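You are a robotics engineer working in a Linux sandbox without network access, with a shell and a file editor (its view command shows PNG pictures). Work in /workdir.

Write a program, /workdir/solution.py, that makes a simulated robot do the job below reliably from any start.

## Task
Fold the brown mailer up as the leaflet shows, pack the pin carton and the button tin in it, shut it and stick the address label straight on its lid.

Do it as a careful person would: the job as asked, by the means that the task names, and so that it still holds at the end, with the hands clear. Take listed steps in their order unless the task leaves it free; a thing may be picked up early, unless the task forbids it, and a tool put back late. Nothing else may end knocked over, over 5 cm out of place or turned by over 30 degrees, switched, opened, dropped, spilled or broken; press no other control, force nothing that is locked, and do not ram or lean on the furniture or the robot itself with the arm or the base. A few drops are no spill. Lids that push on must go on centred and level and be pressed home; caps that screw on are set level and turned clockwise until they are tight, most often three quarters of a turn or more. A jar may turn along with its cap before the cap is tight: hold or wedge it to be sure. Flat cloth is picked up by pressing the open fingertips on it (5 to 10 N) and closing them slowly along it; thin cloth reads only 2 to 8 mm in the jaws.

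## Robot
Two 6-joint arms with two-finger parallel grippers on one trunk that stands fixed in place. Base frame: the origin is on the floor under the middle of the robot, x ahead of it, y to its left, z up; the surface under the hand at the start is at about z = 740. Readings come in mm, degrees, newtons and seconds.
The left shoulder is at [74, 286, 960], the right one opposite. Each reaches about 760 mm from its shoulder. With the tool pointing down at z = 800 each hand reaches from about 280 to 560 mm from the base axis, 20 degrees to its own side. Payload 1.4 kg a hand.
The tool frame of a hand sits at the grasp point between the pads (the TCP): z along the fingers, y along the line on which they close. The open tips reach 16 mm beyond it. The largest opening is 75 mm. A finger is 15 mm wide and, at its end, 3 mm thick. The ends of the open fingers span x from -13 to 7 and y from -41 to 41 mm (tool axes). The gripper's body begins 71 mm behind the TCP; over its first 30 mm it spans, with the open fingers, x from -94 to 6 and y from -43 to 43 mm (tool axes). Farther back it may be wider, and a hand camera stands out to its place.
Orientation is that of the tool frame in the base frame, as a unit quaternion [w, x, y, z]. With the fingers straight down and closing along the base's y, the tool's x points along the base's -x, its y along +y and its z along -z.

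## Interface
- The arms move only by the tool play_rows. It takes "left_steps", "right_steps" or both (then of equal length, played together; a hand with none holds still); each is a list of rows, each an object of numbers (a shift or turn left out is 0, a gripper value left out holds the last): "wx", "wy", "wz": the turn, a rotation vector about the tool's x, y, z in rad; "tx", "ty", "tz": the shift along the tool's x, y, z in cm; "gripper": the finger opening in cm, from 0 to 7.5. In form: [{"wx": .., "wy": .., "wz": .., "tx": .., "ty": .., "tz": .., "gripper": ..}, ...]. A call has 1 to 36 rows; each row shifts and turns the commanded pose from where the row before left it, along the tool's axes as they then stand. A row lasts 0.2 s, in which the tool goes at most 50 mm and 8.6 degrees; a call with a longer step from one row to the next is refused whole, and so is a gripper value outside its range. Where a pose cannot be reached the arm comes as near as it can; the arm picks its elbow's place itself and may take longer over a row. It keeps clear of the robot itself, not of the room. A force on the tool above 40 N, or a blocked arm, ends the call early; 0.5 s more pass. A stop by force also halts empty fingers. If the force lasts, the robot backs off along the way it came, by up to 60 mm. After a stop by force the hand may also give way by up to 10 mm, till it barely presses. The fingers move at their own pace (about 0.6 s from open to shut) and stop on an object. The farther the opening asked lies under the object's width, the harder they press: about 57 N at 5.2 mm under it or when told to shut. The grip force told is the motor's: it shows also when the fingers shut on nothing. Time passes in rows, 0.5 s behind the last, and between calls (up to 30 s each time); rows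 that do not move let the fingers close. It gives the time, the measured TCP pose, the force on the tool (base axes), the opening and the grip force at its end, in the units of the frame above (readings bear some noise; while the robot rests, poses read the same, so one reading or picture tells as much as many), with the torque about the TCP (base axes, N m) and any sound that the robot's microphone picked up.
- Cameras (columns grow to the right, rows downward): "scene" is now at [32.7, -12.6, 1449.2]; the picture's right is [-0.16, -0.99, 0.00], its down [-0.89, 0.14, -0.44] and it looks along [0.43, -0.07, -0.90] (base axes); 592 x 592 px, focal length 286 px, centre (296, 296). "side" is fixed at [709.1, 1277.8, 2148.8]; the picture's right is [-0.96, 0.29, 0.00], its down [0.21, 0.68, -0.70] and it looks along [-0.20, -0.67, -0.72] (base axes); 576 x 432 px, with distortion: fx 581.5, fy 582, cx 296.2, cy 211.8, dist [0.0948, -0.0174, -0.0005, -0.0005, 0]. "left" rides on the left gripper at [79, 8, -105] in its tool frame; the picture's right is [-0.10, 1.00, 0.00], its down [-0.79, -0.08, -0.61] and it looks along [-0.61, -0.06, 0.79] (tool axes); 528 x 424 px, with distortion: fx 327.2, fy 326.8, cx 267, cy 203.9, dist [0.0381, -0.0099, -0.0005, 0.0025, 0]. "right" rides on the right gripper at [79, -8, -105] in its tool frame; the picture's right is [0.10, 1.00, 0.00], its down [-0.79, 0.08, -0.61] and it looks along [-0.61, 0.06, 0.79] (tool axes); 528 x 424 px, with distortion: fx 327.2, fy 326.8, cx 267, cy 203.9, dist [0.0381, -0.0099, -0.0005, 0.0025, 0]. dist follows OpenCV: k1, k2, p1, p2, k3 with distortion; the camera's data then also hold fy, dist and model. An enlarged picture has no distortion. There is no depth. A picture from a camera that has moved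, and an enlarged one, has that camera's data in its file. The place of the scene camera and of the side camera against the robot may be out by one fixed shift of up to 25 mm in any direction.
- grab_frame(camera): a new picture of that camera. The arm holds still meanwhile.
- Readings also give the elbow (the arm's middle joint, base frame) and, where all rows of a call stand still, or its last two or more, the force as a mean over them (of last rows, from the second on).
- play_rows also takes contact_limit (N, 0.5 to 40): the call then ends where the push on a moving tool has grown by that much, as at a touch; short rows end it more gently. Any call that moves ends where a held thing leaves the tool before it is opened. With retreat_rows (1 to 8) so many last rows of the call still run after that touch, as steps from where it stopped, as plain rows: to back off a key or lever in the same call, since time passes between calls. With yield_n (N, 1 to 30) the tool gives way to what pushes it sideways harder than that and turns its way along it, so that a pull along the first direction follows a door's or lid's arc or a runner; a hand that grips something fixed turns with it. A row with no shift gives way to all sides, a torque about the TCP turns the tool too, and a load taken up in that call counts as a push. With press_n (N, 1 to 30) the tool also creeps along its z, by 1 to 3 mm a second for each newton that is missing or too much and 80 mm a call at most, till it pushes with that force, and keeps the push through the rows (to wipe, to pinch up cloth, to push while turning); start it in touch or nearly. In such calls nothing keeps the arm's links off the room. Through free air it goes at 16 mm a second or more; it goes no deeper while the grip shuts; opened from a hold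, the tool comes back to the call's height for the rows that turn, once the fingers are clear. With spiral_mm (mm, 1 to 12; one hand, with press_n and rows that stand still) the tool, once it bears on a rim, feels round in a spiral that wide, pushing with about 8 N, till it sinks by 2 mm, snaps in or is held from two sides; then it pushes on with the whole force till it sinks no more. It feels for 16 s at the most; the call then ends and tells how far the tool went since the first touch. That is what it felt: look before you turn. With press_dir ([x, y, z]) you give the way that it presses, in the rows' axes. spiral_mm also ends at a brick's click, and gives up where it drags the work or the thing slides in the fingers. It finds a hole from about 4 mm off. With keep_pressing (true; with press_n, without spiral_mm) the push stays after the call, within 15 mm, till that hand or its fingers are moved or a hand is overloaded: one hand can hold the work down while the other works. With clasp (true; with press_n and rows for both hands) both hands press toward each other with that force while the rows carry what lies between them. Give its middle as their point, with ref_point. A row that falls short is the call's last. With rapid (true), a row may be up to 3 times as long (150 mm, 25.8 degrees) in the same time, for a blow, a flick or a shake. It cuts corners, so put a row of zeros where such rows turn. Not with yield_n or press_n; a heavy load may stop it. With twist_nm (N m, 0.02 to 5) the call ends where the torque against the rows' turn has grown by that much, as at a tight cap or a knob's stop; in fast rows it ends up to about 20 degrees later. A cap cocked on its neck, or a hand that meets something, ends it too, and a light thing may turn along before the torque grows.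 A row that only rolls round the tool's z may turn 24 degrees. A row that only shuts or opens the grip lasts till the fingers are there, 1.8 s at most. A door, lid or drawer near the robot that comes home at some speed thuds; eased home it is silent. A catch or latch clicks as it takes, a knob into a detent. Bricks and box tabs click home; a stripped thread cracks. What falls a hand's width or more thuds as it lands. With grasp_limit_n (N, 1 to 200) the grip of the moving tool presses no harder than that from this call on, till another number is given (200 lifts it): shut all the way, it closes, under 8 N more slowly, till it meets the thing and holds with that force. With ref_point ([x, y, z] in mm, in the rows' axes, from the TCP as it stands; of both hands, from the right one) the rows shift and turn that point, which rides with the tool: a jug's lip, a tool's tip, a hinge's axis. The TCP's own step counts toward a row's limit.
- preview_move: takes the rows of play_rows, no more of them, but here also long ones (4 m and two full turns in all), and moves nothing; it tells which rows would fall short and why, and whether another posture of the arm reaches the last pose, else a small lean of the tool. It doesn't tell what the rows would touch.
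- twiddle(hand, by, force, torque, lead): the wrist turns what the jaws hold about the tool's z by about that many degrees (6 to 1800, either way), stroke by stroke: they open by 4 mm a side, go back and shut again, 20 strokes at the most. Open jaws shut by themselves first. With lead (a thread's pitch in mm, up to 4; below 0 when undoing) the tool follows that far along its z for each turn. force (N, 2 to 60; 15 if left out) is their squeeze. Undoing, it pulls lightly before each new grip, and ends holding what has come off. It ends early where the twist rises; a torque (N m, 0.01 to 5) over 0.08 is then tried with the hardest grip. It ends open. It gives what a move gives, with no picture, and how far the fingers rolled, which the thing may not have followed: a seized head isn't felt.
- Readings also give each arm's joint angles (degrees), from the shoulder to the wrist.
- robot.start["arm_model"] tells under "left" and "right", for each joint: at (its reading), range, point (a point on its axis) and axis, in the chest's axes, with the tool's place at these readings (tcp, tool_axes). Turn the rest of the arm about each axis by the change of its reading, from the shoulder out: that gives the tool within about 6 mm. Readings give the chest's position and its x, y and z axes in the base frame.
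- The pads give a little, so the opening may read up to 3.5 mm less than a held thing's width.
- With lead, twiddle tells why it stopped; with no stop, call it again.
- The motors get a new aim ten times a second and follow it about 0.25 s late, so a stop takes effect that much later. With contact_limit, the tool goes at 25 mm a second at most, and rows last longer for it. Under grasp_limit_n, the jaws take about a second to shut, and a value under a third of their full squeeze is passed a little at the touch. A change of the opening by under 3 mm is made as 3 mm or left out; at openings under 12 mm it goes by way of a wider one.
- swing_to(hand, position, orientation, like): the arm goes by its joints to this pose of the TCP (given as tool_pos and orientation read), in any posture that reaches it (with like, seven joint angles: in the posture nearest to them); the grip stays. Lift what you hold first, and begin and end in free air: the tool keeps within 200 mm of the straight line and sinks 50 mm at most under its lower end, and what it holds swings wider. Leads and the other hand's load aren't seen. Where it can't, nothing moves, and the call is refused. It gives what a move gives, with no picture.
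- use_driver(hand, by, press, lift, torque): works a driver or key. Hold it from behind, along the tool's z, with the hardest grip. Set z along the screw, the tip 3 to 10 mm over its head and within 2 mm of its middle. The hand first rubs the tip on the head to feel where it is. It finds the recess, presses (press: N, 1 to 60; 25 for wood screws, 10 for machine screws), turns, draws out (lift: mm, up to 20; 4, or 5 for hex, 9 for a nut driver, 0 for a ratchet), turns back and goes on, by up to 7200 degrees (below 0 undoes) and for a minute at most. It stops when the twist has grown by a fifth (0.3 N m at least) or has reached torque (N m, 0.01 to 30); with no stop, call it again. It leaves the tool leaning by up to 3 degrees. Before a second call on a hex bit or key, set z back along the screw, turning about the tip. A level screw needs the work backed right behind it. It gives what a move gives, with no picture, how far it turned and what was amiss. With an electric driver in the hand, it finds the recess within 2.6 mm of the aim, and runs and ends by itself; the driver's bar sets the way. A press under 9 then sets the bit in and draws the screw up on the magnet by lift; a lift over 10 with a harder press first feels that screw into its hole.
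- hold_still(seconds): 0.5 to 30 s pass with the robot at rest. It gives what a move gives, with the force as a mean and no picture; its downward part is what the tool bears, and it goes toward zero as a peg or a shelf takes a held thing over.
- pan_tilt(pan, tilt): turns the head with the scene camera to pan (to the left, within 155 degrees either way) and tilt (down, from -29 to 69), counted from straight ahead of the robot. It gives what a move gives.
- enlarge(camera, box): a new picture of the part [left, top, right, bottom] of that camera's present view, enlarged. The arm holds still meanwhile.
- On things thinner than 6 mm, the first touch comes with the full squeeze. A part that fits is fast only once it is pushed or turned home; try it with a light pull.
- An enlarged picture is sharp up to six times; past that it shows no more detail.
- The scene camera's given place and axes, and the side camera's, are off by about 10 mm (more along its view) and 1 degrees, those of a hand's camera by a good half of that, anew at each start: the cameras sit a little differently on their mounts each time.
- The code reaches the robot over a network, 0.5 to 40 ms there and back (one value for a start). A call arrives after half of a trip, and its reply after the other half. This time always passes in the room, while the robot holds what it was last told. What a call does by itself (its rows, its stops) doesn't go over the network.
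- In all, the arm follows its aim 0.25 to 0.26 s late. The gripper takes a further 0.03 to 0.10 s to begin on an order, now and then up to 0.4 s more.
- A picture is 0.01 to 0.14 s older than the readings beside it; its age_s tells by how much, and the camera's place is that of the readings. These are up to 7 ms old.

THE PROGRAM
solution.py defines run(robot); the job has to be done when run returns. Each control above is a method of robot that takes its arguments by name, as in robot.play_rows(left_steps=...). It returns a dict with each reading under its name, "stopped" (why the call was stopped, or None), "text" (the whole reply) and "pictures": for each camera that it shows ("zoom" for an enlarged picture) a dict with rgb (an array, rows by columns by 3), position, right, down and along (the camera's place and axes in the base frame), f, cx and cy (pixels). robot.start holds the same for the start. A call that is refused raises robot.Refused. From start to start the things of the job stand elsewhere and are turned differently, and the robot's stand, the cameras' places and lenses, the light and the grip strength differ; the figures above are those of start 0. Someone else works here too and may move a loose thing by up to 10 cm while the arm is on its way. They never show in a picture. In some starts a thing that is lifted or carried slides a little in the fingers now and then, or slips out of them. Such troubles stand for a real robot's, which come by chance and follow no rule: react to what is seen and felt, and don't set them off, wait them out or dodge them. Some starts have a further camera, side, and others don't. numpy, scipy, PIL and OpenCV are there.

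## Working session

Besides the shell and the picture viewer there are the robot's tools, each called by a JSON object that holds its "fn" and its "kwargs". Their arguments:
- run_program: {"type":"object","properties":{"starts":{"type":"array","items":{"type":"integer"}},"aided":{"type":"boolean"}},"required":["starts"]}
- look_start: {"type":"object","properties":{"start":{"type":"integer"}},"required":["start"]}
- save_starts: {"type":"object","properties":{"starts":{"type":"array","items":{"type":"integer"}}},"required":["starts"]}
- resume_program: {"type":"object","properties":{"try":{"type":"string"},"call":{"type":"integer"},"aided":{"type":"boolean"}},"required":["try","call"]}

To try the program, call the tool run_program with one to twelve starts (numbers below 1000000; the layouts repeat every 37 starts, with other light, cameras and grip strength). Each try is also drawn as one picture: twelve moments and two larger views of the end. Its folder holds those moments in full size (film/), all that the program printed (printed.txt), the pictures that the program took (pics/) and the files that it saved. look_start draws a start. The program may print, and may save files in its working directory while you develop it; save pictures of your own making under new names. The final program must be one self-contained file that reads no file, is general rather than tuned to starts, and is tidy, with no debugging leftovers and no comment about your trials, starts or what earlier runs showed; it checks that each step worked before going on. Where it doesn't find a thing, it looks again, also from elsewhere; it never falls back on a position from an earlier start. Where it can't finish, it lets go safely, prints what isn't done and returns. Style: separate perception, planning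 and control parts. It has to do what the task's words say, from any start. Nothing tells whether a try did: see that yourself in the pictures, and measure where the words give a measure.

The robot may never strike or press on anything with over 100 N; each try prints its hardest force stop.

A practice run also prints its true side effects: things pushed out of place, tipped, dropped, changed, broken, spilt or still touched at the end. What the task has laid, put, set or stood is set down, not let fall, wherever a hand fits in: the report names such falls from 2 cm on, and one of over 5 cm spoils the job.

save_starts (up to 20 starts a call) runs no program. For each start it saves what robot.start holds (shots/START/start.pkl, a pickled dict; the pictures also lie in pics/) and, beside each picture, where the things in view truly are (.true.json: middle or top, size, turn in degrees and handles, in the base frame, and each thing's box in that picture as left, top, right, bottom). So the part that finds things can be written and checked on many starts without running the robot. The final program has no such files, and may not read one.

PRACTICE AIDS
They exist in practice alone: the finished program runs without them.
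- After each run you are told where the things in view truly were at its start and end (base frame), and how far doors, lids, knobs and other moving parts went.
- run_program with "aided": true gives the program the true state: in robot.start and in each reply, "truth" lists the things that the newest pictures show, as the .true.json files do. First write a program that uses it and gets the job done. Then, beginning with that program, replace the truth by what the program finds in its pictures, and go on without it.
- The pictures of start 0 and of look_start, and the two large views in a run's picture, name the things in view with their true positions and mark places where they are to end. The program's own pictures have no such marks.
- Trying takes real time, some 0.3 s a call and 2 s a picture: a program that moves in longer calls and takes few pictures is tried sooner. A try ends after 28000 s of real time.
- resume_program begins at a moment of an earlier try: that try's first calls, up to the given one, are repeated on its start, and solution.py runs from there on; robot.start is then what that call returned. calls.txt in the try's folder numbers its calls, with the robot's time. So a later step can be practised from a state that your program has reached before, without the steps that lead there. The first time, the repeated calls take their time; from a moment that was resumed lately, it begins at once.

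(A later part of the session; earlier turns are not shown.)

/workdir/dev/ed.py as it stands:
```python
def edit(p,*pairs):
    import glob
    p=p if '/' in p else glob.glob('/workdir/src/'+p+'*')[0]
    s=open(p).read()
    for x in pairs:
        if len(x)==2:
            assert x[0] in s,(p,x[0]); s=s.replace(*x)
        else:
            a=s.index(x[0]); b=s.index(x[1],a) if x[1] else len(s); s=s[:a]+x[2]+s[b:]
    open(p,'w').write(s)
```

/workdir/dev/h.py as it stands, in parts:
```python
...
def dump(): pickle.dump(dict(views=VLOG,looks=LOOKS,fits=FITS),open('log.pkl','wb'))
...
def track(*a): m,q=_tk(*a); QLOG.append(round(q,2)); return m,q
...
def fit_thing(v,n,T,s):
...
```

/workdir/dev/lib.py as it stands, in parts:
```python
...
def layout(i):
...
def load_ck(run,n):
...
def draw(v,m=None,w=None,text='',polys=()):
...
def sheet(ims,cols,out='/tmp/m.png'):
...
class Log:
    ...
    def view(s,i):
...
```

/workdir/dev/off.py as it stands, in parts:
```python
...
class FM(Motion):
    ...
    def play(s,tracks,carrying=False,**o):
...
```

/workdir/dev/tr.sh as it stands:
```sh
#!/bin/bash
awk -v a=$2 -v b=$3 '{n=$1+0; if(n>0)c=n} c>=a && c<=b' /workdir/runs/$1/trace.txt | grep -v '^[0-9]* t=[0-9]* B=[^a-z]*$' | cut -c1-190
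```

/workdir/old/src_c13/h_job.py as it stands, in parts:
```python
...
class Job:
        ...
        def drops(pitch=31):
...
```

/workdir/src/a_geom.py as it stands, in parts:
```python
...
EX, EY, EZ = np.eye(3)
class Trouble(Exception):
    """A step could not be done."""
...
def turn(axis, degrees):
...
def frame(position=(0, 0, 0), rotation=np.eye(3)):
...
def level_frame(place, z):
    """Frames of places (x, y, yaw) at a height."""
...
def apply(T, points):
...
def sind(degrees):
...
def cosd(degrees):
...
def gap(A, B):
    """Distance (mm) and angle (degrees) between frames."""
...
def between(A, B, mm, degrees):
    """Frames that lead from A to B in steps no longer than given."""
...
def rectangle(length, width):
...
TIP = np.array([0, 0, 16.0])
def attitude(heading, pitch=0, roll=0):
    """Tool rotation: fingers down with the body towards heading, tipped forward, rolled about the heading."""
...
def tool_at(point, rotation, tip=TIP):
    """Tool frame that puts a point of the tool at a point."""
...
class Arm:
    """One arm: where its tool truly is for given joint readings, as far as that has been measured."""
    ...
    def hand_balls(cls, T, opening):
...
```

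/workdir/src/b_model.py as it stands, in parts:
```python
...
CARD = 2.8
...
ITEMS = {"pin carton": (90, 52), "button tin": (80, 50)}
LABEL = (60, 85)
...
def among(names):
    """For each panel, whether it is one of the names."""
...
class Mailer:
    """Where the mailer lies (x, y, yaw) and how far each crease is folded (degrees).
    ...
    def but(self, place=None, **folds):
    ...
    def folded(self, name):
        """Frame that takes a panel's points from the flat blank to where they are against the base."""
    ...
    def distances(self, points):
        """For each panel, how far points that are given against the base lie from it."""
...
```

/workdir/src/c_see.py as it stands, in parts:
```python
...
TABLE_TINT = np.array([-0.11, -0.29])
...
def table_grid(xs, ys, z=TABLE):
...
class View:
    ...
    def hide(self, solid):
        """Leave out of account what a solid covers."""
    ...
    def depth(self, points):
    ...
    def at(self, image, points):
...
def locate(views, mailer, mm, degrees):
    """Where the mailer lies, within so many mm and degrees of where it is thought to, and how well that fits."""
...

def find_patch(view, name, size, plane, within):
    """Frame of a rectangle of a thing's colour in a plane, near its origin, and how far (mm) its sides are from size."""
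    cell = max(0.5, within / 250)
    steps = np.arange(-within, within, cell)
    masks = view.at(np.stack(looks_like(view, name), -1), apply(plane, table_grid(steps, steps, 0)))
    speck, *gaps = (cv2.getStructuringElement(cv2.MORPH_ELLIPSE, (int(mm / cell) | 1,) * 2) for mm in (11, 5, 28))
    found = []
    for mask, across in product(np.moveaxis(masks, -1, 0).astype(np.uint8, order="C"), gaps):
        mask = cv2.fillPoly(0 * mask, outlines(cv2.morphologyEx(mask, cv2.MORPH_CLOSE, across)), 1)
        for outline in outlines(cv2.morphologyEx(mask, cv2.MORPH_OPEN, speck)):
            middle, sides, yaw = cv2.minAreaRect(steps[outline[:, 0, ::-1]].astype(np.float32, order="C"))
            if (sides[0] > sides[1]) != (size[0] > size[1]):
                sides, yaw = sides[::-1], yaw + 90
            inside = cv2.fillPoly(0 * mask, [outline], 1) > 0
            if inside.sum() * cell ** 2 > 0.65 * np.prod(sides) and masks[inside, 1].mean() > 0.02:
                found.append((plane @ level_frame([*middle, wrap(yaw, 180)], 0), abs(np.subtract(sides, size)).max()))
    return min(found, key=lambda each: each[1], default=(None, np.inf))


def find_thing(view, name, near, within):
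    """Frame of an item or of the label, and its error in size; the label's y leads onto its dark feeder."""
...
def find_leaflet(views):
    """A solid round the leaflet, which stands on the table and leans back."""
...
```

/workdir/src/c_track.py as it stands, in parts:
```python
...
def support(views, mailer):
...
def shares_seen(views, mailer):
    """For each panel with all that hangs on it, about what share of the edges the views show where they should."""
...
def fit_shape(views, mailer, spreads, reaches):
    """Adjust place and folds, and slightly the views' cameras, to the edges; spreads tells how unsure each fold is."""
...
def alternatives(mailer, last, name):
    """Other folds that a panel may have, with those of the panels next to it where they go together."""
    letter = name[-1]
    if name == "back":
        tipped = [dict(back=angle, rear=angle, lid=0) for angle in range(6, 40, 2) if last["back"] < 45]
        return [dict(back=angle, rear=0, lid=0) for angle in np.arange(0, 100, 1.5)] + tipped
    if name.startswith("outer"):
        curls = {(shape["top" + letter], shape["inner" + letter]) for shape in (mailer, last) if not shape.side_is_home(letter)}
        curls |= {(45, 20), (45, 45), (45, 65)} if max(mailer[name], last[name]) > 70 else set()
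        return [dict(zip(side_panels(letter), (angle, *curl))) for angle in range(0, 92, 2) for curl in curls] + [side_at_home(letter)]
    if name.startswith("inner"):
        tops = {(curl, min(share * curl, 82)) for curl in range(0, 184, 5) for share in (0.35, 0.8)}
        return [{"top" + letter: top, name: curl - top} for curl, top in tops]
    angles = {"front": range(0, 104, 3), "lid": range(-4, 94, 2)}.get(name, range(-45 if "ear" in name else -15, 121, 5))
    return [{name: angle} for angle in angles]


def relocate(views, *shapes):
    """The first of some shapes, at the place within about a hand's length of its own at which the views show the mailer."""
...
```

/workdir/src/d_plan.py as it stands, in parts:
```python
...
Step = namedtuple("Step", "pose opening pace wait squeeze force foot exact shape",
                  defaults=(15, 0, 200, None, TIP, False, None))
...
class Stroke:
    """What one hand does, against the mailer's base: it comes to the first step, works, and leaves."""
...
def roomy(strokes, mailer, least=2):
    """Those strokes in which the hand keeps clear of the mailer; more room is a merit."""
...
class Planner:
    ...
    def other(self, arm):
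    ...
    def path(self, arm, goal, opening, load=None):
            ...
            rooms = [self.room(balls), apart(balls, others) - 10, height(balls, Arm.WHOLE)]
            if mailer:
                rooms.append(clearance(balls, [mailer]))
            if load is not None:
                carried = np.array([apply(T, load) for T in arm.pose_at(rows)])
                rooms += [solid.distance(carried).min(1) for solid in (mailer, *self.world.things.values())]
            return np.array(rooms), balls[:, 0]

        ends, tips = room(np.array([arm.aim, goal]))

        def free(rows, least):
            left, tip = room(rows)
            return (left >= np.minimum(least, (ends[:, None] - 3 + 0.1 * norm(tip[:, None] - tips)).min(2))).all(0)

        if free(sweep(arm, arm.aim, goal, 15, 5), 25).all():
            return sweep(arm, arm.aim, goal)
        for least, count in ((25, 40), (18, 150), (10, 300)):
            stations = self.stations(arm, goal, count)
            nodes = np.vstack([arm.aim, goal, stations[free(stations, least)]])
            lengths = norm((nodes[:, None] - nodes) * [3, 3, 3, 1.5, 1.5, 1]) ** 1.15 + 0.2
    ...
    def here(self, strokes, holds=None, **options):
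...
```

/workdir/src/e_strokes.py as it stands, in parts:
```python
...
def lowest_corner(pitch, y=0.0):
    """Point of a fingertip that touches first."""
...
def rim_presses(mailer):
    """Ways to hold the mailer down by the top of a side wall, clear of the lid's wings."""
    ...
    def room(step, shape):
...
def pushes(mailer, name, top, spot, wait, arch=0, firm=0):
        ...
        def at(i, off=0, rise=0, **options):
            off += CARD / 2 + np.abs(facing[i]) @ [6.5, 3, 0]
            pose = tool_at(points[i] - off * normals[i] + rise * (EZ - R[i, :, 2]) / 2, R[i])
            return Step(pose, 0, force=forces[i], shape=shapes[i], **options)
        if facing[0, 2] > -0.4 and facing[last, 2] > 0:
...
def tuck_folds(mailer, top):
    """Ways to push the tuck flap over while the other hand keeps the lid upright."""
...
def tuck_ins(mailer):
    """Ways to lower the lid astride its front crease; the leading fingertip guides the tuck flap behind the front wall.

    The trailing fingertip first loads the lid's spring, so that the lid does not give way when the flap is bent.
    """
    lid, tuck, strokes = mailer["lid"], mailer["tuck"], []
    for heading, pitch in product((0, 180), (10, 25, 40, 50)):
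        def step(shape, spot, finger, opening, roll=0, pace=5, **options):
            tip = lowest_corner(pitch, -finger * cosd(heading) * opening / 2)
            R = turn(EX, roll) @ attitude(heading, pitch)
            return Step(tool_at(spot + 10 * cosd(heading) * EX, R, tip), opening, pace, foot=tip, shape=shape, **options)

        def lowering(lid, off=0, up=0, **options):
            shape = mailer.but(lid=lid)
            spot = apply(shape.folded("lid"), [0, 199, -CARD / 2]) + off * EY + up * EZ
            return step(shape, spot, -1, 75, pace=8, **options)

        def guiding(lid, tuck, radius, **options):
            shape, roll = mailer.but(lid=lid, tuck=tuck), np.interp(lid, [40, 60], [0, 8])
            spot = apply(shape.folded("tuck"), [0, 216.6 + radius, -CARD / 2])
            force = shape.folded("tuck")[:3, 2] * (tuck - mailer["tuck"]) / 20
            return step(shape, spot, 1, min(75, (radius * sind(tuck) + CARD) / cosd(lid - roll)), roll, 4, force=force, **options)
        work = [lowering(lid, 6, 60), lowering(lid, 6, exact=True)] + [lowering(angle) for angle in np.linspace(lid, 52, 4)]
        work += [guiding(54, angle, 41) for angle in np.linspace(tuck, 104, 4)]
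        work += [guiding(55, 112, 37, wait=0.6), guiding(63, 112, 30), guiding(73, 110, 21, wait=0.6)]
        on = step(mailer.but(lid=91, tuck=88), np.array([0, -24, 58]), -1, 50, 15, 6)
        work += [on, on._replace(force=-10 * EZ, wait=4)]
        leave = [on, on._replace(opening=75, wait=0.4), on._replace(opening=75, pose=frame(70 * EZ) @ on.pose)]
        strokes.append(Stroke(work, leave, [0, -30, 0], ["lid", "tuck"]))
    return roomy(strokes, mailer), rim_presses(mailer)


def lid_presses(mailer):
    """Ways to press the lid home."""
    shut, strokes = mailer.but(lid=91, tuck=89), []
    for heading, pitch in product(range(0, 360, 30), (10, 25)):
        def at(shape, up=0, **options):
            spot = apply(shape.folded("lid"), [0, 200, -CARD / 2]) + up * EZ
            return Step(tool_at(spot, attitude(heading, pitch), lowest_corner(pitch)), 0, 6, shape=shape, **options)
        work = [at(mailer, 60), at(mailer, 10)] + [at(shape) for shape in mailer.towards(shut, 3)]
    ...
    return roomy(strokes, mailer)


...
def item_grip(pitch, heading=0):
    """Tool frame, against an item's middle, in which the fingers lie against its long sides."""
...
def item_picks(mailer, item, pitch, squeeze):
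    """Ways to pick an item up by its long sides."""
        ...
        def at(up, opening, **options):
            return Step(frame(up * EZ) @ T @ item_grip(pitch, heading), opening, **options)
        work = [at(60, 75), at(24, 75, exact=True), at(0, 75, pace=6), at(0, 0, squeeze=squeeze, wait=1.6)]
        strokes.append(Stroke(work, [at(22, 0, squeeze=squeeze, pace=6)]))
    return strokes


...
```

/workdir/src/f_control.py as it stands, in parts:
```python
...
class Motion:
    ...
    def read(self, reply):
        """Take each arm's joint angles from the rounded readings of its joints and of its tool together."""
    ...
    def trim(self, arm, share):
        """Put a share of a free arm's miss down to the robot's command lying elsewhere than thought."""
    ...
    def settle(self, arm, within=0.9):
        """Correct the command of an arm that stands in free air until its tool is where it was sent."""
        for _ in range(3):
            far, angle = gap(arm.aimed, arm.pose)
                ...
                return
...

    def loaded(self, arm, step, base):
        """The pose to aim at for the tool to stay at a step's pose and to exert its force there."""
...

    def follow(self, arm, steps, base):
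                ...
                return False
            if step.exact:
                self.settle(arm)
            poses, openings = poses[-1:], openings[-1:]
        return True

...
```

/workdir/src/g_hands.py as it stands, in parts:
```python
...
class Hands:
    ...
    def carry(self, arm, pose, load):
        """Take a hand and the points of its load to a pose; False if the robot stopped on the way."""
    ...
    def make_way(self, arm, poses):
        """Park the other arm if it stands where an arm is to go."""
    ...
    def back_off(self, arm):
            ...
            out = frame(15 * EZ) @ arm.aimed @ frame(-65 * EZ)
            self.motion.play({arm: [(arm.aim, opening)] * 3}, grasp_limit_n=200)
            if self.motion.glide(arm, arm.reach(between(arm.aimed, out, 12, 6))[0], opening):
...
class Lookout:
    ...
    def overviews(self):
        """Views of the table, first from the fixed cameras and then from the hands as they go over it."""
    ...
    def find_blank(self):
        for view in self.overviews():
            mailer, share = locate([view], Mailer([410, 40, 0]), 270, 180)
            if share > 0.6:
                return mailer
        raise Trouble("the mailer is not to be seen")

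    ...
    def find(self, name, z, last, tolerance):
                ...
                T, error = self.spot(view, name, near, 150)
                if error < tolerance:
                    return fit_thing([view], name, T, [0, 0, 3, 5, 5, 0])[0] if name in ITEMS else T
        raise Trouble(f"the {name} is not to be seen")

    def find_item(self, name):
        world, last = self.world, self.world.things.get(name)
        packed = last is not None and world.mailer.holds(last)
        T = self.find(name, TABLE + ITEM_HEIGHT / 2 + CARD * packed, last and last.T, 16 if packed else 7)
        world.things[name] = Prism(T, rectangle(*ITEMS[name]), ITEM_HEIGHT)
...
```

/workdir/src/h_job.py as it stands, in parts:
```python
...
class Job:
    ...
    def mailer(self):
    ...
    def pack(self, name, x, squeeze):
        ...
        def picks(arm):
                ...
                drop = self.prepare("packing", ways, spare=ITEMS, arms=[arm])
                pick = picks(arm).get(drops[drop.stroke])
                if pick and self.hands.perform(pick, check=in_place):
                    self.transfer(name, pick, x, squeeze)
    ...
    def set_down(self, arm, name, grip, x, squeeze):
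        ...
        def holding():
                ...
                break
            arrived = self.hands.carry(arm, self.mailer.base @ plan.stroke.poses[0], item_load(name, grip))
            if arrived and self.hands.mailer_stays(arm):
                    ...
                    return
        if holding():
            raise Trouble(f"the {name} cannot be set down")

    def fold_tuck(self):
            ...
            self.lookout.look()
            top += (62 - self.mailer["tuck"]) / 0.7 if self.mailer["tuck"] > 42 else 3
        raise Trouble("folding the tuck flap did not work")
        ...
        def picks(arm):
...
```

View /tmp/m.png

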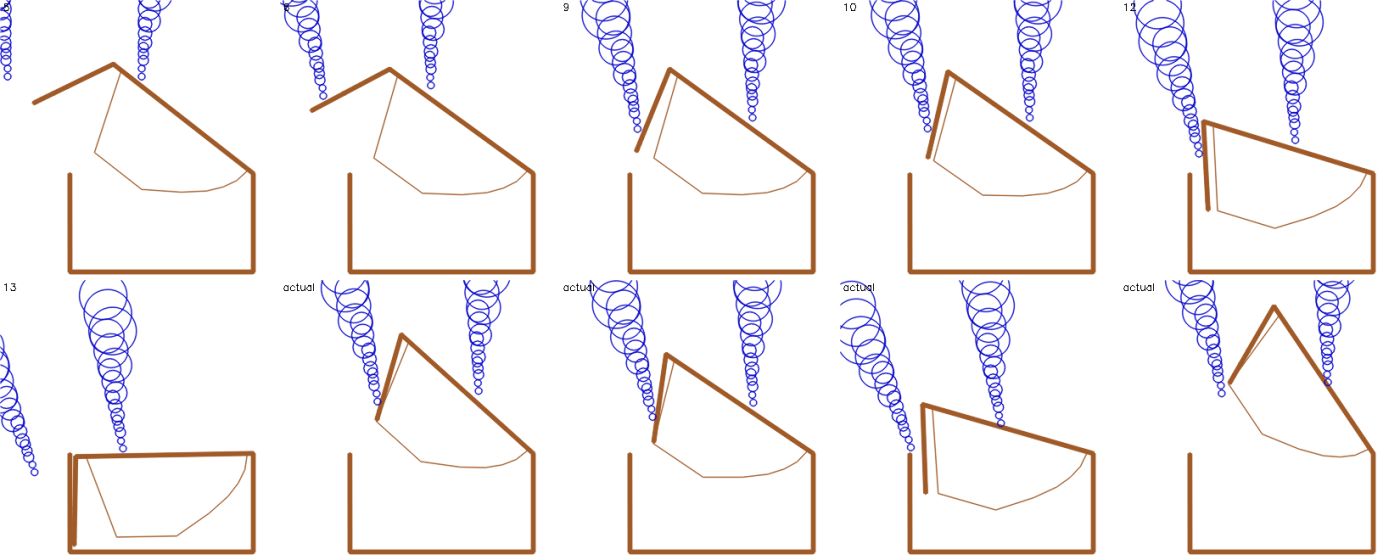

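```bash
cd /workdir && cat > /tmp/e.py <<'E'
exec(open('dev/ed.py').read())
edit('e',('    lid, tuck, strokes = mailer["lid"], mailer["tuck"], []\n','def lid_presses','''    lid, tuck, strokes = mailer["lid"], mailer["tuck"], []
    for heading, pitch, slant in product((0, 180), (10, 25, 40, 50), (8, 18)):
        def step(shape, spot, finger, opening, roll=0, pace=5, **options):
            tip = lowest_corner(pitch, -finger * cosd(heading) * opening / 2)
            R = turn(EX, roll) @ attitude(heading, pitch)
            return Step(tool_at(spot + 10 * cosd(heading) * EX, R, tip), opening, pace, foot=tip, shape=shape, **options)

        def lowering(lid, tuck=tuck, out=199, off=0, up=0, roll=0, push=0, **options):
            shape = mailer.but(lid=lid, tuck=tuck)
            spot = apply(shape.folded("lid"), [0, out, -CARD / 2 - off]) + up * EZ
            return step(shape, spot, -1, 75, roll, 7, force=push * shape.folded("lid")[:3, 2], **options)

        def guiding(lid, tuck, radius, **options):
            shape, roll = mailer.but(lid=lid, tuck=tuck), np.interp(tuck, [60, 100], [0, slant])
            spot = apply(shape.folded("tuck"), [0, 216.6 + radius, -CARD / 2])
            force = shape.folded("tuck")[:3, 2] * (tuck - mailer["tuck"]) / 18 + shape.folded("lid")[:3, 2] * 2
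            opening = min(75, (radius * sind(tuck) + CARD) / cosd(lid - roll))
            return step(shape, spot, 1, opening, roll, 4, force=force, **options)._replace(foot=TIP)
        work = [lowering(lid, off=8, up=60), lowering(lid, off=8, exact=True)]
        work += [lowering(angle, push=1.3) for angle in np.linspace(lid, 52, 4)]
        work += [guiding(54, angle, 38) for angle in np.linspace(tuck, 104, 4)]
        work += [guiding(55, 112, 35, wait=0.6), guiding(63, 112, 30), guiding(71, 110, 23, wait=0.6)]
        work += [lowering(71, 104, 186, roll=slant / 2, push=1.5, wait=0.4), lowering(91, 88, 194, push=3),
                 lowering(91, 88, 194, push=8, wait=4)]
        leave = [lowering(91, 88, 194), lowering(91, 88, 194, up=70)]
        strokes.append(Stroke(work, leave, [0, -30, 0], ["lid", "tuck"], slant / 2))
    return roomy(strokes, mailer), rim_presses(mailer)


'''))
edit('c_track',('''    angles = {"front": range(0, 104, 3), "lid": range(-4, 94, 2)}.get(name, range(-45 if "ear" in name else -15, 121, 5))
''','''    if name == "lid":
        tucked = [dict(lid=angle, tuck=min(106, 88 + 0.7 * (92 - angle))) for angle in range(62, 94, 2) if last["tuck"] > 40]
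        return [dict(lid=angle, tuck=min(last["tuck"], 85)) for angle in range(-4, 94, 2)] + tucked
    angles = range(0, 104, 3) if name == "front" else range(-45 if "ear" in name else -15, 121, 5)
'''))
edit('f',('''        """Correct the command of an arm that stands in free air until its tool is where it was sent."""
''','    def loaded','''        """Correct the command of an arm until its tool is where it was sent; False if something is in its way."""
        last = np.inf
        for _ in range(3):
            far, angle = gap(arm.aimed, arm.pose)
            if far < within and angle < 0.8:
                break
            if far > max(5, 0.7 * last):
                return False
            last = far
            self.trim(arm, 0.9)
            self.lead[arm.hand] = np.clip(self.lead[arm.hand] + (arm.aim - arm.q) / 2, -self.DRAG, self.DRAG)
            self.play({arm: [(arm.aim, None)] * 2})
        return True

'''),('''            if step.exact:
                self.settle(arm)
''','''            if step.exact and not self.settle(arm):
                return False
'''))
E
python3 /tmp/e.py
cat > /tmp/b.py <<'E'
import re,glob,collections
# settles: runs of 1-s calls with growing/steady error
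for f in sorted(glob.glob('/workdir/runs/122_start*/trace.txt')):
    lt=0; pe=None; do=''; out=[]
    for l in open(f):
        if l.startswith('  do'): do=re.search(r'n=\d+',l)[0]; k=0
        m=re.match(r'(\d+) t=(\d+) (\w) tip=\[(.*?)\] e=\[(.*?)\]',l)
        if m:
            e=sum(float(x)**2 for x in m[5].split())**.5; t=int(m[2])
            if t-lt<=1 and pe and pe>4 and e>5 and e>.7*pe and 'stop' not in pl and hand==m[3] and int(m[1])==pn+1 and ('tip' not in l[m.end():]): out.append(f"{m[1]}:{do}@{m[4].split()[2]}:{e:.0f}")
            pe=e; hand=m[3]; pn=int(m[1])
        m=re.match(r'\d+ t=(\d+)',l)
        if m: lt=int(m[1]); pl=l
    print(f.split('/')[3][9:],*out)
E
python3 /tmp/b.py
cat > /tmp/a.py <<'E'
exec(open('/workdir/dev/lib.py').read())
for run,n in (('122_start5',632),('122_start29',657),('122_start28',610),('122_start3',600)):
    n=max(int(f.split('ck')[1][:-4]) for f in glob.glob(f'runs/{run}/ck*.txt') if int(f.split('ck')[1][:-4])<=n+3)
    d=load_ck(run,n); P=d['planner']; m=P.world.mailer; S,H=tuck_folds(m,110); p=P.here(S,H)
    def cl(s): return (m.distances(Arm.hand_balls(between(*s.poses[:2],8,6),0))[among(['tuck'])]-Arm.RADII[:50])[...,:34].min()
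    print(n,len(S),p and p.stroke.poses[1][:3,2],p and apply(p.stroke.poses[1],TIP),p and round(cl(p.stroke),1),np.percentile([cl(s) for s in S],[0,25,50,75,100]),round(m['back']),round(m['lid']),round(m['tuck']))
E
python3 /tmp/a.py
```

```text
10
11 264:n=18@42:7 612:n=15@197:7 709:n=10@32:6
12 749:n=15@191:11 750:n=15@191:9 751:n=15@191:7
13
14
15
28 621:n=15@195:5
29 647:n=13@37:6 668:n=15@198:12 669:n=15@197:10 670:n=15@196:9
3 561:n=5@23:8 562:n=5@38:9 646:n=18@104:6
5 370:n=15@15:7 644:n=15@199:13 645:n=15@198:11 646:n=15@197:9
7 912:n=15@199:6 913:n=15@198:5
9 636:n=5@212:197 658:n=5@197:187
632 2008 [ 0.8  0.3 -0.6] [-45.   88.4 198.3] 10.0 [-5.3  9.7 16.8 20.  20.7] 90 -3 0
657 2116 [-0.8  0.3 -0.6] [ 45.   87.1 198.8] 6.7 [-7.4  9.3 16.5 20.  20.7] 90 -3 1
608 2012 [-0.6  0.2 -0.8] [ 45.   89.7 198.3] 9.2 [-5.3  9.8 16.9 20.  20.7] 90 -4 2
583 1990 [-0.6  0.2 -0.8] [ 45.   83.1 198. ] 9.2 [-5.5  9.2 16.3 20.  20.7] 90 -1 -3
```

```bash
cd /workdir && python3 - <<'E'
exec(open('dev/ed.py').read())
edit('e',('return Step(pose, 0, force=forces[i], shape=shapes[i], **options)','return Step(pose, 0, force=force, shape=shapes[i], **options)'),
('            off += CARD / 2 + np.abs(facing[i]) @ [6.5, 3, 0]\n','            force, off = forces[i] * (not off), off + CARD / 2 + np.abs(facing[i]) @ [6.5, 3, 0]\n'))
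edit('h',('top += (62 - self.mailer["tuck"]) / 0.7 if self.mailer["tuck"] > 42 else 3','top += 7 if self.mailer["tuck"] > 48 else 2'))
E
dev/tr.sh 122_start9 626 642 | cut -c1-200; grep -E "carton err|TROUBLE" runs/122_start9/trace.txt | sed -n 2,12p | cut -c1-90
```

```text
626 t=1608 l tip=[-412 39 65] e=[0 -1 -1] F=[-0 1 -2] w=75 B=[370 4 -89],0  
   fit pin carton 222 d [0.5 0.1 0. ] [0.  0.  0.6] q=0.88 err [-1.   0.1  0.5] -0.1 tilt 0
628 t=1610 l tip=[-411 40 31] e=[0 -0 1] F=[1 -0 3] w=75 B=[370 4 -89],0  
629 t=1611 l tip=[-411 41 30] e=[1 1 -0] F=[0 -0 3] w=75 B=[370 4 -89],0  
630 t=1612 l tip=[-412 41 30] e=[-0 1 0] F=[1 -3 1] w=75 B=[370 4 -89],0  
632 t=1615 l tip=[-412 40 7] e=[0 -0 1] F=[1 -1 2] w=75 B=[370 4 -89],0  
633 t=1620 l tip=[-412 41 7] e=[0 0 1] F=[1 -2 1] w=51 B=[370 4 -89],0  
634 t=1622 l tip=[-411 40 28] e=[0 -1 -0] F=[-0 0 -4] w=51 B=[370 4 -89],0  
   ! 635 ['left hand out of reach, approached as far as the arm can: row 11 (row 11: the arm would meet the other arm; short by 8.0 mm and 
635 t=1625 l tip=[-191 25 212] e=[-159 34 109] F=[-1 1 -3] w=51 B=[370 4 -89],0  
   ! 636 ['left hand out of reach, approached as far as the arm can: row 1 (row 1: the arm would meet the other arm; short by 7.0 mm and 0.
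636 t=1626 l tip=[-193 21 212] e=[-162 31 108] F=[-1 -1 -4] w=51 B=[370 4 -89],0  
   ! 637 ['left hand out of reach, approached as far as the arm can: row 1 (row 1: the arm would meet the other arm; short by 5.0 mm and 1.
   ! 638 ['left hand out of reach, approached as far as the arm can: row 6 (row 6: the arm would meet the other arm; short by 15.0 mm and 5
638 t=1628 l tip=[-216 -50 197] e=[-185 -40 93] F=[2 3 -0] w=51 B=[370 4 -89],0  
TROUBLE the pin carton cannot be set down
639 t=1631 l tip=[-418 39 33] e=[-6 -2 5] F=[0 -0 3] w=51 B=[370 4 -89],0  
640 t=1634 l tip=[-418 39 11] e=[-6 -1 5] F=[0 0 2] w=51 B=[370 4 -89],0  
   ! 641 ['heard: crack']
641 t=1636 l tip=[-418 42 34] e=[-7 1 5] F=[0 -0 -4] w=75 B=[370 4 -89],0  
642 t=1637 l tip=[-411 37 30] e=[1 -3 -0] F=[-1 -0 2] w=75 B=[370 4 -89],0  
    pin carton err [-0.5  0.2] -0.7 at [398. 417. 748.]
TROUBLE the pin carton cannot be set down
    pin carton err [-1.2 -0.7] 0.9 at [397. 423. 748.]
TROUBLE the pin carton cannot be set down
    pin carton err [-0.9 -1.5] 0.7 at [398. 425. 748.]
    pin carton err [1.1 2.7] 0.3 at [416. 437. 748.]
    pin carton err [0.  2.7] -0.6 at [417. 441. 748.]
    pin carton err [0.2 2.9] 0.3 at [416. 443. 748.]
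    pin carton err [0.  2.8] 2.2 at [396. 437. 748.]
    pin carton err [-0.6  3.1] -0.1 at [380. 431. 748.]
TROUBLE packing the pin carton did not work
```

```bash
cd /workdir && python3 - <<'E'
exec(open('dev/ed.py').read())
edit('e',('return Step(frame(up * EZ) @ T @ item_grip(pitch, heading), opening, **options)','return Step(frame(up * EZ) @ T @ item_grip(pitch, heading), opening, squeeze=squeeze, **options)'),
('at(0, 0, squeeze=squeeze, wait=1.6)]','at(0, 0, wait=1.6)]'),('[at(22, 0, squeeze=squeeze, pace=6)]','[at(22, 0, pace=6)]'),('at(0, 75, pace=6), at(0, 0, wait','at(0, 75, pace=6, wait=0.2), at(0, 0, wait'))
edit('h',('''        if holding():
            raise Trouble(f"the {name} cannot''','''        if arm.opening > 8:
            raise Trouble(f"the {name} cannot'''),
('''            arrived = self.hands.carry(''','''            self.hands.make_way(arm, self.mailer.base @ plan.stroke.poses)
            arrived = self.hands.carry('''),
('''                pick = picks(arm).get(drops[drop.stroke])
''','''                self.hands.make_way(arm, self.mailer.base @ drop.stroke.poses)
                pick = picks(arm).get(drops[drop.stroke])
'''))
edit('g',('self.motion.play({arm: [(arm.aim, opening)] * 3}, grasp_limit_n=200)','self.motion.play({arm: [(arm.aim, opening)] * 3})'))
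edit('d',('''        ends, tips = room(np.array([arm.aim, goal]))
''','''        ends, tips = room(np.array([arm.aim, goal]))
        if ends[1, 1] < 0:
            raise Trouble(f"the {self.other(arm).hand} arm is in the way")
'''))
E
sed -n 48,75p src/c_see.py; grep -n "^def locate" -A26 src/c_see.py; sed -n 300,335p src/c_see.py
cat > /tmp/a.py <<'E'
exec(open('/workdir/dev/lib.py').read())
ims=[]
L=Log('122_start10')
for k in (0,2,4):
    v=L.view(k); m,q=locate([v],Mailer([410,40,0]),270,180); print(k,m.place,q,v.balance); ims.append(draw(v,m,330))
L=Log('122_start14'); print([(v['k'],v['n']) for v in L.views[30:44]])
pickle.dump(ims,open('/tmp/ims.pkl','wb'))
E
python3 /tmp/a.py
```

```text
    def table_balance(self):
        """Factors that give the table, as the commonest greenish colour, its usual tint and brightness."""
        grid = table_grid(np.arange(330, 700, 4), np.arange(-560, 560, 4))
        colours = self.at(self.colours, grid)[self.at(self.free, grid) > 0]
        tints = tint_of(colours)
        near = norm(tints - TABLE_TINT) < 0.2
        if near.sum() < 300:
            raise Trouble("the table is not to be seen")
        for _ in range(3):
            near = norm(tints - np.median(tints[near], 0)) < 0.07
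        return 110 * np.exp([TABLE_TINT[0], 0, TABLE_TINT[1]]) / np.median(colours[near], 0)

    def depth(self, points):
        return (points - self.T[:3, 3]) @ self.T[:3, 2]

    def project(self, points):
        local = (points - self.T[:3, 3]) @ self.T[:3, :3]
        return local[..., :2] / np.maximum(local[..., 2:], 1) * self.f + self.middle

    def rays(self, pixels):
        return (pixels - self.middle) / self.f @ self.T[:3, :2].T + self.T[:3, 2]

    def pick(self, image, pixels):
        """Values of an image at the nearest pixels; zero outside it and where the robot is."""
        rows, columns = self.free.shape
        u, v = np.moveaxis(np.rint(pixels).astype(int), -1, 0)
        inside = (u >= 0) & (u < columns) & (v >= 0) & (v < rows)
        u, v = u * inside, v * inside
218:def locate(views, mailer, mm, degrees):
219-    """Where the mailer lies, within so many mm and degrees of where it is thought to, and how well that fits."""
220-    found = []
221-    for yaw in np.arange(-(degrees // 30), degrees // 30 + 1) * 30:
222-        place = mailer.place + yaw * EZ
223-        for search in ((mm, 10, 2 * int(mm / 30) + 3, 3), (18, 9, 7, 7), (5, 2, 5, 5)):
224-            place, share = likely_place(views, mailer, places_around(place, *search))
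225-        found.append((share, tuple(place)))
226-    share, place = max(found)
227-    return mailer.but(place), share
228-
229-
230-def camera_by_blank(view, mailer):
231-    """Move a view's camera to where it must be to see the mailer as it does.
232-
233-    Gives the covariance of that frame about the mailer's base, or None if too little of the mailer is seen.
234-    """
235-    centre, frames = mailer.base[:3, 3], panel_frames(mailer)
236-    for reach in (22, 16, 12, 8, 5, 3, 2, 2):
237-        edges = visible_edges(view, frames)
238-        if len(edges.panel) < 60:
239-            return None
240-        misses, directions, sure = measure_edges(view, edges, reach)
241-        rates, step = twist_rates(edges.points, directions, centre), np.zeros(6)
242-        for _ in range(4):
243-            weighted = rates.T * sure / (1 + ((misses - rates @ step) / (reach / 5)) ** 2)
244-            information = weighted @ rates + np.diag([300] * 3 + [0.002] * 3)
    found = []
    for mask, across in product(np.moveaxis(masks, -1, 0).astype(np.uint8, order="C"), gaps):
        mask = cv2.fillPoly(0 * mask, outlines(cv2.morphologyEx(mask, cv2.MORPH_CLOSE, across)), 1)
        for outline in outlines(cv2.morphologyEx(mask, cv2.MORPH_OPEN, speck)):
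            middle, sides, yaw = cv2.minAreaRect(steps[outline[:, 0, ::-1]].astype(np.float32, order="C"))
            if (sides[0] > sides[1]) != (size[0] > size[1]):
                sides, yaw = sides[::-1], yaw + 90
            inside = cv2.fillPoly(0 * mask, [outline], 1) > 0
            if inside.sum() * cell ** 2 > 0.65 * np.prod(sides) and masks[inside, 1].mean() > 0.02:
                found.append((plane @ level_frame([*middle, wrap(yaw, 180)], 0), abs(np.subtract(sides, size)).max()))
    return min(found, key=lambda each: each[1], default=(None, np.inf))


def find_thing(view, name, near, within):
    """Frame of an item or of the label, and its error in size; the label's y leads onto its dark feeder."""
    T, error = find_patch(view, name, ITEMS.get(name, LABEL), frame(near), within)
    if T is None or name in ITEMS:
        return T, error
    red, blue = np.moveaxis(view.tint, -1, 0)
    grey = (blue > -0.1) & (abs(red) < 0.2) & (view.colours[..., 1] < 150)
    around = np.array([[-42, 28, 0], [-42, 55, 0], [0, 60, 0], [42, 55, 0], [42, 28, 0]])
    ways = [T, T @ frame(rotation=turn(EZ, 180))]
    counts = [view.at(grey, apply(each, around)).sum() for each in ways]
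    return ways[np.argmax(counts)], error if max(counts) > 2 else np.inf


def table_chart(views):
    """Cells of the table's plane, those in which some view shows the table, and those in which one shows paper."""
    grid = table_grid(np.arange(100, 1000, 4), np.arange(-640, 640, 4))
    bare = np.any([view.at(view.table, grid) > 0.6 for view in views], 0).astype(np.uint8)
    bare = cv2.morphologyEx(cv2.morphologyEx(bare, cv2.MORPH_OPEN, np.ones((3, 9))), cv2.MORPH_CLOSE, np.ones((3, 7)))
    return grid, bare > 0, np.any([view.at(looks_like(view, "paper")[0], grid) for view in views], 0)


def find_table_edge(views):
    """The table's near edge, as a line (x, y, offset) with its normal pointing onto the table."""
0 [338.5 -98.5 128. ] 0.5856893145133817 [1.3 1.3 1.4]
2 [ 386.5 -226.5   36. ] 0.02577319587628866 [1.3 1.4 1.4]
4 [ 325.5 -137.   124. ] 0.46047563144226666 [1.3 1.4 1.5]
[(30, 62), (31, 63), (32, 64), (33, 66), (34, 68), (35, 69), (36, 70), (37, 72), (38, 74), (39, 75), (40, 77), (41, 79), (42, 82), (43, 84)]
```

```bash
cd /workdir && grep -n "^def likely_place" -A17 src/c_see.py | cut -d- -f2-; cat > /tmp/a.py <<'E'
exec(open('/workdir/dev/lib.py').read())
ims=pickle.load(open('/tmp/ims.pkl','rb'))[::2]
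L=Log('122_start14'); T=level_frame([497,-415,-80],815)
for k in range(30,42):
    v=L.view(k); R,e=find_thing(v,'label',T[:3,3],150); R2,e2=find_patch(v,'label',LABEL,frame(T[:3,3]),150); print(k,e,round(e2,1),end=' | ')
    if k in (34,): ims.append(draw(v,None,330,polys=[apply(T,rectangle(*LABEL))])); around = np.array([[-42, 28, 0], [-42, 55, 0], [0, 60, 0], [42, 55, 0], [42, 28, 0]]); print(v.at(v.tint,apply(T,around)).T*100,v.at(v.colours,apply(T,around))[:,1])
L=Log('122_start7'); T=level_frame([664,452,70],748.5); print()
for k in range(30,50):
    v=L.view(k); R,e=find_thing(v,'pin carton',T[:3,3],150); print(k,round(e,1),end=' | ')
    if e<30 and len(ims)<4 and v.depth(T[:3,3])<330: ims.append(draw(v,None,330,polys=[apply(R,rectangle(90,52))]))
sheet([i[:300] for i in ims],4)
E
python3 /tmp/a.py
```

```text
201:def likely_place(views, mailer, places):
    """That one of the places at which most of the mailer lies on what looks like card, and the share that does."""
    points = placed(mailer.frames[BLANK.face_panel], BLANK.faces)[::2]
    shares = []
    for chunk in np.array_split(places, len(places) // 2000 + 1):
        bases = level_frame(chunk, TABLE + CARD / 2)
        spots = points @ bases[:, :3, :3].transpose(0, 2, 1) + bases[:, None, :3, 3]
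        shares.append(np.mean([view.at(view.card - (1 + view.table) / 2, spots).mean(1) for view in views], 0))
    shares = np.concatenate(shares)
    return places[shares.argmax()], 2 * shares.max()


def places_around(place, mm, degrees, count=9, turns=9):
    shifts = np.linspace(-mm, mm, count)
    return place + np.array(list(product(shifts, shifts, np.linspace(-degrees, degrees, turns))))


def locate(views, mailer, mm, degrees):
30 inf inf | 31 0.39859771728515625 0.4 | 32 3.6577491760253906 3.7 | 33 inf inf | 34 inf inf | [[-15.9 -15.8 -16.  -14.1 -15.2]
 [  1.7   1.7   2.2   1.2   1.6]] [51.3 52.1 49.7 50.7 50.5]
35 inf 58.4 | 36 2.794208526611328 2.8 | 37 inf inf | 38 inf inf | 39 inf inf | 40 inf 71.2 | 41 inf 45.3 | 
30 inf | 31 1.5 | 32 0.7 | 33 inf | 34 inf | 35 15.2 | 36 inf | 37 14.9 | 38 0.7 | 39 7.2 | 40 7.8 | 41 11.3 | 42 7.5 | 43 7.6 | 44 inf | 45 inf | 46 inf | 47 38.8 | 48 inf | 49 8.9 | 
```

```bash
cd /workdir && cat > /tmp/a.py <<'E'
exec(open('/workdir/dev/lib.py').read())
ims=pickle.load(open('/tmp/ims.pkl','rb'))[:1]
L=Log('122_start14'); T=level_frame([497,-415,-80],815)
for k in (33,): ims.append(draw(L.view(k),None,300,polys=[apply(T,rectangle(*LABEL))]))
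v=L.view(33); g=apply(T,table_grid(np.arange(-20,20),np.arange(-30,30),0)).reshape(-1,3); w=v.at(v.colours,g)[:,2]>115; print(np.median(v.at(v.tint,g)[w],0)*100,np.median(v.at(v.colours,g)[w],0),v.balance*10,[ (L.views[k]['balance']*100).round() for k in (31,32,33) if L.views[k]['balance'] is not None])
L=Log('122_start7'); T=level_frame([664,452,70],748.5)
for k in (39,40):
    v=L.view(k); R,e=find_thing(v,'pin carton',T[:3,3],150); ims.append(draw(v,None,300,polys=[apply(R,rectangle(90,52))])); print(fit_thing([v],'pin carton',R,[0,0,3,5,5,0])[1])
sheet([i[:300,:300] for i in ims],4)
E
python3 /tmp/a.py
```

```text
[nan nan] [nan nan nan] [12.2 11.9 11.1] [array([100.,  94.,  84.]), array([112., 112., 105.]), array([122., 119., 111.])]
0.8352447427141632
0.8407197552689591
numpy/_core/fromnumeric.py:3860: RuntimeWarning: Mean of empty slice.
  return _methods._mean(a, axis=axis, dtype=dtype,
numpy/_core/_methods.py:136: RuntimeWarning: invalid value encountered in divide
  ret = um.true_divide(
```

View /tmp/m.png

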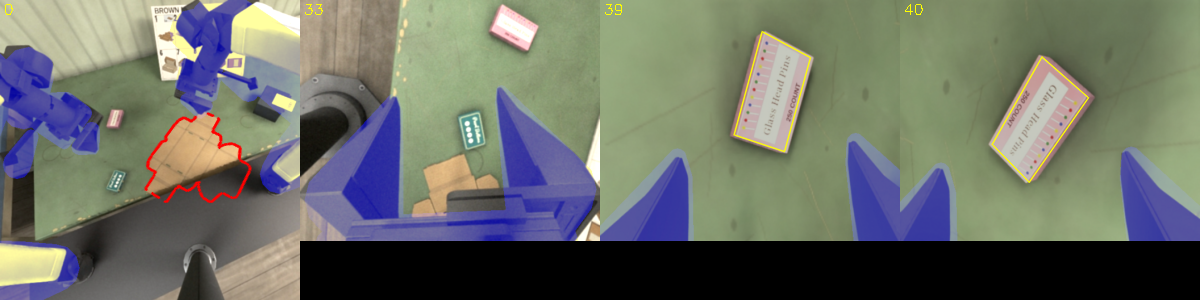

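```bash
cd /workdir && python3 - <<'E'
exec(open('dev/ed.py').read())
edit('c_see',('def find_patch(view, name, size, plane, within):\n    """Frame of a rectangle of a thing\'s colour in a plane, near its origin, and how far (mm) its sides are from size."""',
'def find_patches(view, name, size, plane, within):\n    """Frames of the rectangles of a thing\'s colour in a plane, near its origin, and how far (mm) their sides are from size."""'),
('    return min(found, key=lambda each: each[1], default=(None, np.inf))\n','def table_chart','''    return sorted(found, key=lambda each: each[1])


def find_thing(view, name, near, within):
    """Frame of an item or of the label, and its error in size; the label's y leads onto its dark feeder."""
    found = find_patches(view, name, ITEMS.get(name, LABEL), frame(near), within)
    if name not in ITEMS:
        red, blue = np.moveaxis(view.tint, -1, 0)
        grey = (blue > -0.1) & (abs(red) < 0.2) & (view.colours[..., 1] < 150)

        def on_feeder(T):
            return view.at(grey, apply(T, [[-42, 28, 0], [-42, 55, 0], [0, 60, 0], [42, 55, 0], [42, 28, 0]])).sum()
        found = [(max(T, T @ frame(rotation=turn(EZ, 180)), key=on_feeder), error) for T, error in found]
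        found = [(T, error) for T, error in found if on_feeder(T) > 2]
    return found[0] if found else (None, np.inf)


'''))
edit('g',('''        for view in self.overviews():
            mailer, share = locate([view], Mailer([410, 40, 0]), 270, 180)
            if share > 0.6:
                return mailer
''','''        found = []
        for view in self.overviews():
            found.append(locate([view], Mailer([410, 40, 0]), 270, 180))
            mailer, share = max(found, key=lambda each: each[1])
            if share > (0.6 if len(found) < 5 else 0.35):
                return mailer
'''),('''                if error < tolerance:
                    return fit_thing([view], name, T, [0, 0, 3, 5, 5, 0])[0] if name in ITEMS else T
''','''                if error < tolerance:
                    fitted, share = fit_thing([view], name, T, [0, 0, 3, 5, 5, 0])
                    if share > 0.6:
                        return fitted if name in ITEMS else T
'''),('16 if packed else 7)','16)'))
E
grep -n find_patch src/*.py | cut -c1-100
cat > /tmp/a.py <<'E'
exec(open('/workdir/dev/lib.py').read())
L=Log('122_start14'); V=[L.view(k) for k in range(27,37)]; lf=find_leaflet([L.view(k) for k in range(31,35)]); print(lf.T[:3,3],lf.outline[0],lf.thickness)
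for k in (31,32,35,36):
    v=L.view(k); R,e=find_thing(v,'label',[420,0,815],680); v.hide(lf); R2,e2=find_thing(v,'label',[420,0,815],680); print(k,v.T[:3,3],e,e2,R is not None and R[:3,3],v.at(v.free,np.array([[497,-415,815.]])))
E
python3 /tmp/a.py; grep -E '^#' runs/122_start15/trace.txt | tail -4 | cut -c1-150; dev/tr.sh 122_start15 218 236 | sed 's/ t=[0-9]*//; s/ F=\[[^]]*\]//g' | cut -c1-130
```

```text
src/c_see.py:294:def find_patches(view, name, size, plane, within):
src/c_see.py:315:    found = find_patches(view, name, ITEMS.get(name, LABEL), frame(near), within)
[860.5 320.  846.3] [136.  12.   0.] 380
31 [  43.2   -1.  1459.1] 1.2505722045898438 1.2505722045898438 [ 509.1 -414.4  815. ] [1]
32 [ 509.7 1042.5 2118.7] 4.470298767089844 4.470298767089844 [ 507.8 -414.9  815. ] [1]
35 [  43.2   -1.  1459.1] 44.20001220703125 44.20001220703125 [-41.  -38.1 815. ] [0]
36 [ 509.7 1042.5 2118.7] 3.0733184814453125 3.0733184814453125 [ 507.3 -415.2  815. ] [1]
#161 t=371 [ 373.   83. -100.] back=33   
#180 t=424  front=8   
#199 t=474  front=27   
#221 t=526  front=49   
222 r tip=[55 -75 77] e=[1 1 -1] w=65 B=[371 83 -99],0  
225 r tip=[55 -75 17] e=[1 1 -0] w=65 B=[371 83 -99],0  
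226 r tip=[54 -75 17] e=[0 1 -0] w=65 B=[371 83 -99],0  
227 r tip=[50 -56 23] e=[-7 4 5] w=2 B=[377 86 -98],0 front=88 back=31 
228 r tip=[49 -39 17] e=[-7 -3 11] w=2 B=[370 84 -98],0 front=134 
230 r tip=[53 -52 19] e=[0 2 2] w=34 B=[362 86 -97],10 front=80 
231 r tip=[55 -39 76] e=[-0 2 -2] w=34 B=[352 87 -100],31 front=76 
232 r tip=[171 32 291] e=[-0 0 -0] w=75 B=[352 87 -100],31  
233 l tip=[-164 -31 291] e=[1 -2 0] w=75 B=[352 87 -100],31  
```

```bash
cd /workdir && cat > /tmp/a.py <<'E'
exec(open('/workdir/dev/lib.py').read())
for s in (3,5,7,9,11,12,13,14,15,28,29):
    L=Log(f'122_start{s}'); t=layout(s)['address label']; T=level_frame([*t['centre'][:2],t['yaw']],815); o=[]
    for k in range(30,40):
        v=L.view(k); g=apply(T,table_grid(np.arange(-20,20),np.arange(-30,30),0)).reshape(-1,3); c=v.at(v.colours,g); w=c[:,1]>.8*np.percentile(c[:,1],90)
        if w.sum()>300 and np.median(c[w,1])>100: o.append(f"{v.depth(T[:3,3])/100:.0f}:{(np.median(v.at(v.tint,g)[w],0)*100).round().astype(int)}{np.median(c[w,2]):.0f}")
    print(s,*o[:5])
print(TABLE_TINT)
d=load_ck('122_start15',221); last=d['world'].mailer; exp=last.but(front=84); L=Log('122_start15'); V=[L.view(v['k']) for v in L.views if 233<v['n']<=237]
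m,q=track(V,last,exp); print(m.place,{k:round(x) for k,x in m.folds.items() if abs(x)>3},q,support(V,m))
t=exp.but(rear=31,back=31,front=76); t=relocate(V,t); t=fit_shape(V,t,{},(4,3)); print(t.place,support(V,t),shares_seen(V,t)['base'])
E
python3 /tmp/a.py; grep -n "rear" src/b_model.py | cut -c1-170
```

```text
3 8:[ 1 -3]183 20:[ 0 -6]195 5:[-3 -9]151
5 21:[  0 -11]202 7:[ 4 -8]206 21:[  0 -10]199 3:[ 3 -6]263 7:[ 4 -6]229
7 7:[ 3 -8]175 19:[ 2 -9]187 4:[ 4 -7]253 7:[ 3 -8]199 3:[ 4 -7]276
9 19:[  1 -12]172 7:[ 3 -9]181 19:[  1 -11]168 4:[ 3 -9]214 7:[ 3 -9]178
11 7:[ 3 -6]172 18:[ 1 -8]187 4:[ 0 -5]259 18:[ 0 -8]223 4:[-1 -5]261
12 37:[ 2 -9]160 7:[ 4 -7]178 37:[ 2 -9]160 3:[ 4 -6]275 7:[ 3 -5]245
13 7:[ 3 -8]193 32:[ 3 -9]186 3:[ 1 -6]248 7:[ 3 -7]199 3:[ 1 -6]252
14 8:[  4 -10]173 19:[  3 -10]210 3:[-11  -4]105 19:[ 2 -9]198 2:[-11  -4]105
15 27:[ 4 -9]232 7:[ 5 -8]198 27:[ 4 -8]226 3:[ 3 -9]266 7:[ 5 -8]214
28 9:[ 6 -7]164 35:[ 4 -9]181 3:[ 5 -5]291 9:[ 6 -5]171 3:[ 5 -6]275
29 13:[-1 -6]196 25:[-2 -5]212 13:[-2 -4]205 2:[ 2 -8]170 13:[ 0 -7]188
[-0.1 -0.3]
[ 374.    87.2 -100.5] {'front': 83, 'back': 98, 'lid': 33, 'outerR': 20, 'wingR': -8, 'outerL': 11, 'back_earL': 40, 'wingL': 9} 0.3207480487410106 -118.33376201656681
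[ 351.5   86.7 -100.2] 382.42843409453064 0.938903938065126
80:    Beside the creases, heel is how far the base is tipped to its right, and rear how far to its back.
85:        self.folds = {**dict.fromkeys([*PANELS, "heel", "rear"], 0.0), **folds}
87:        self.known = {"base": about(93.3 * np.sign(self["heel"]) * EX, EY, self["heel"]) @ about(54 * EY, -EX, self["rear"])}
```

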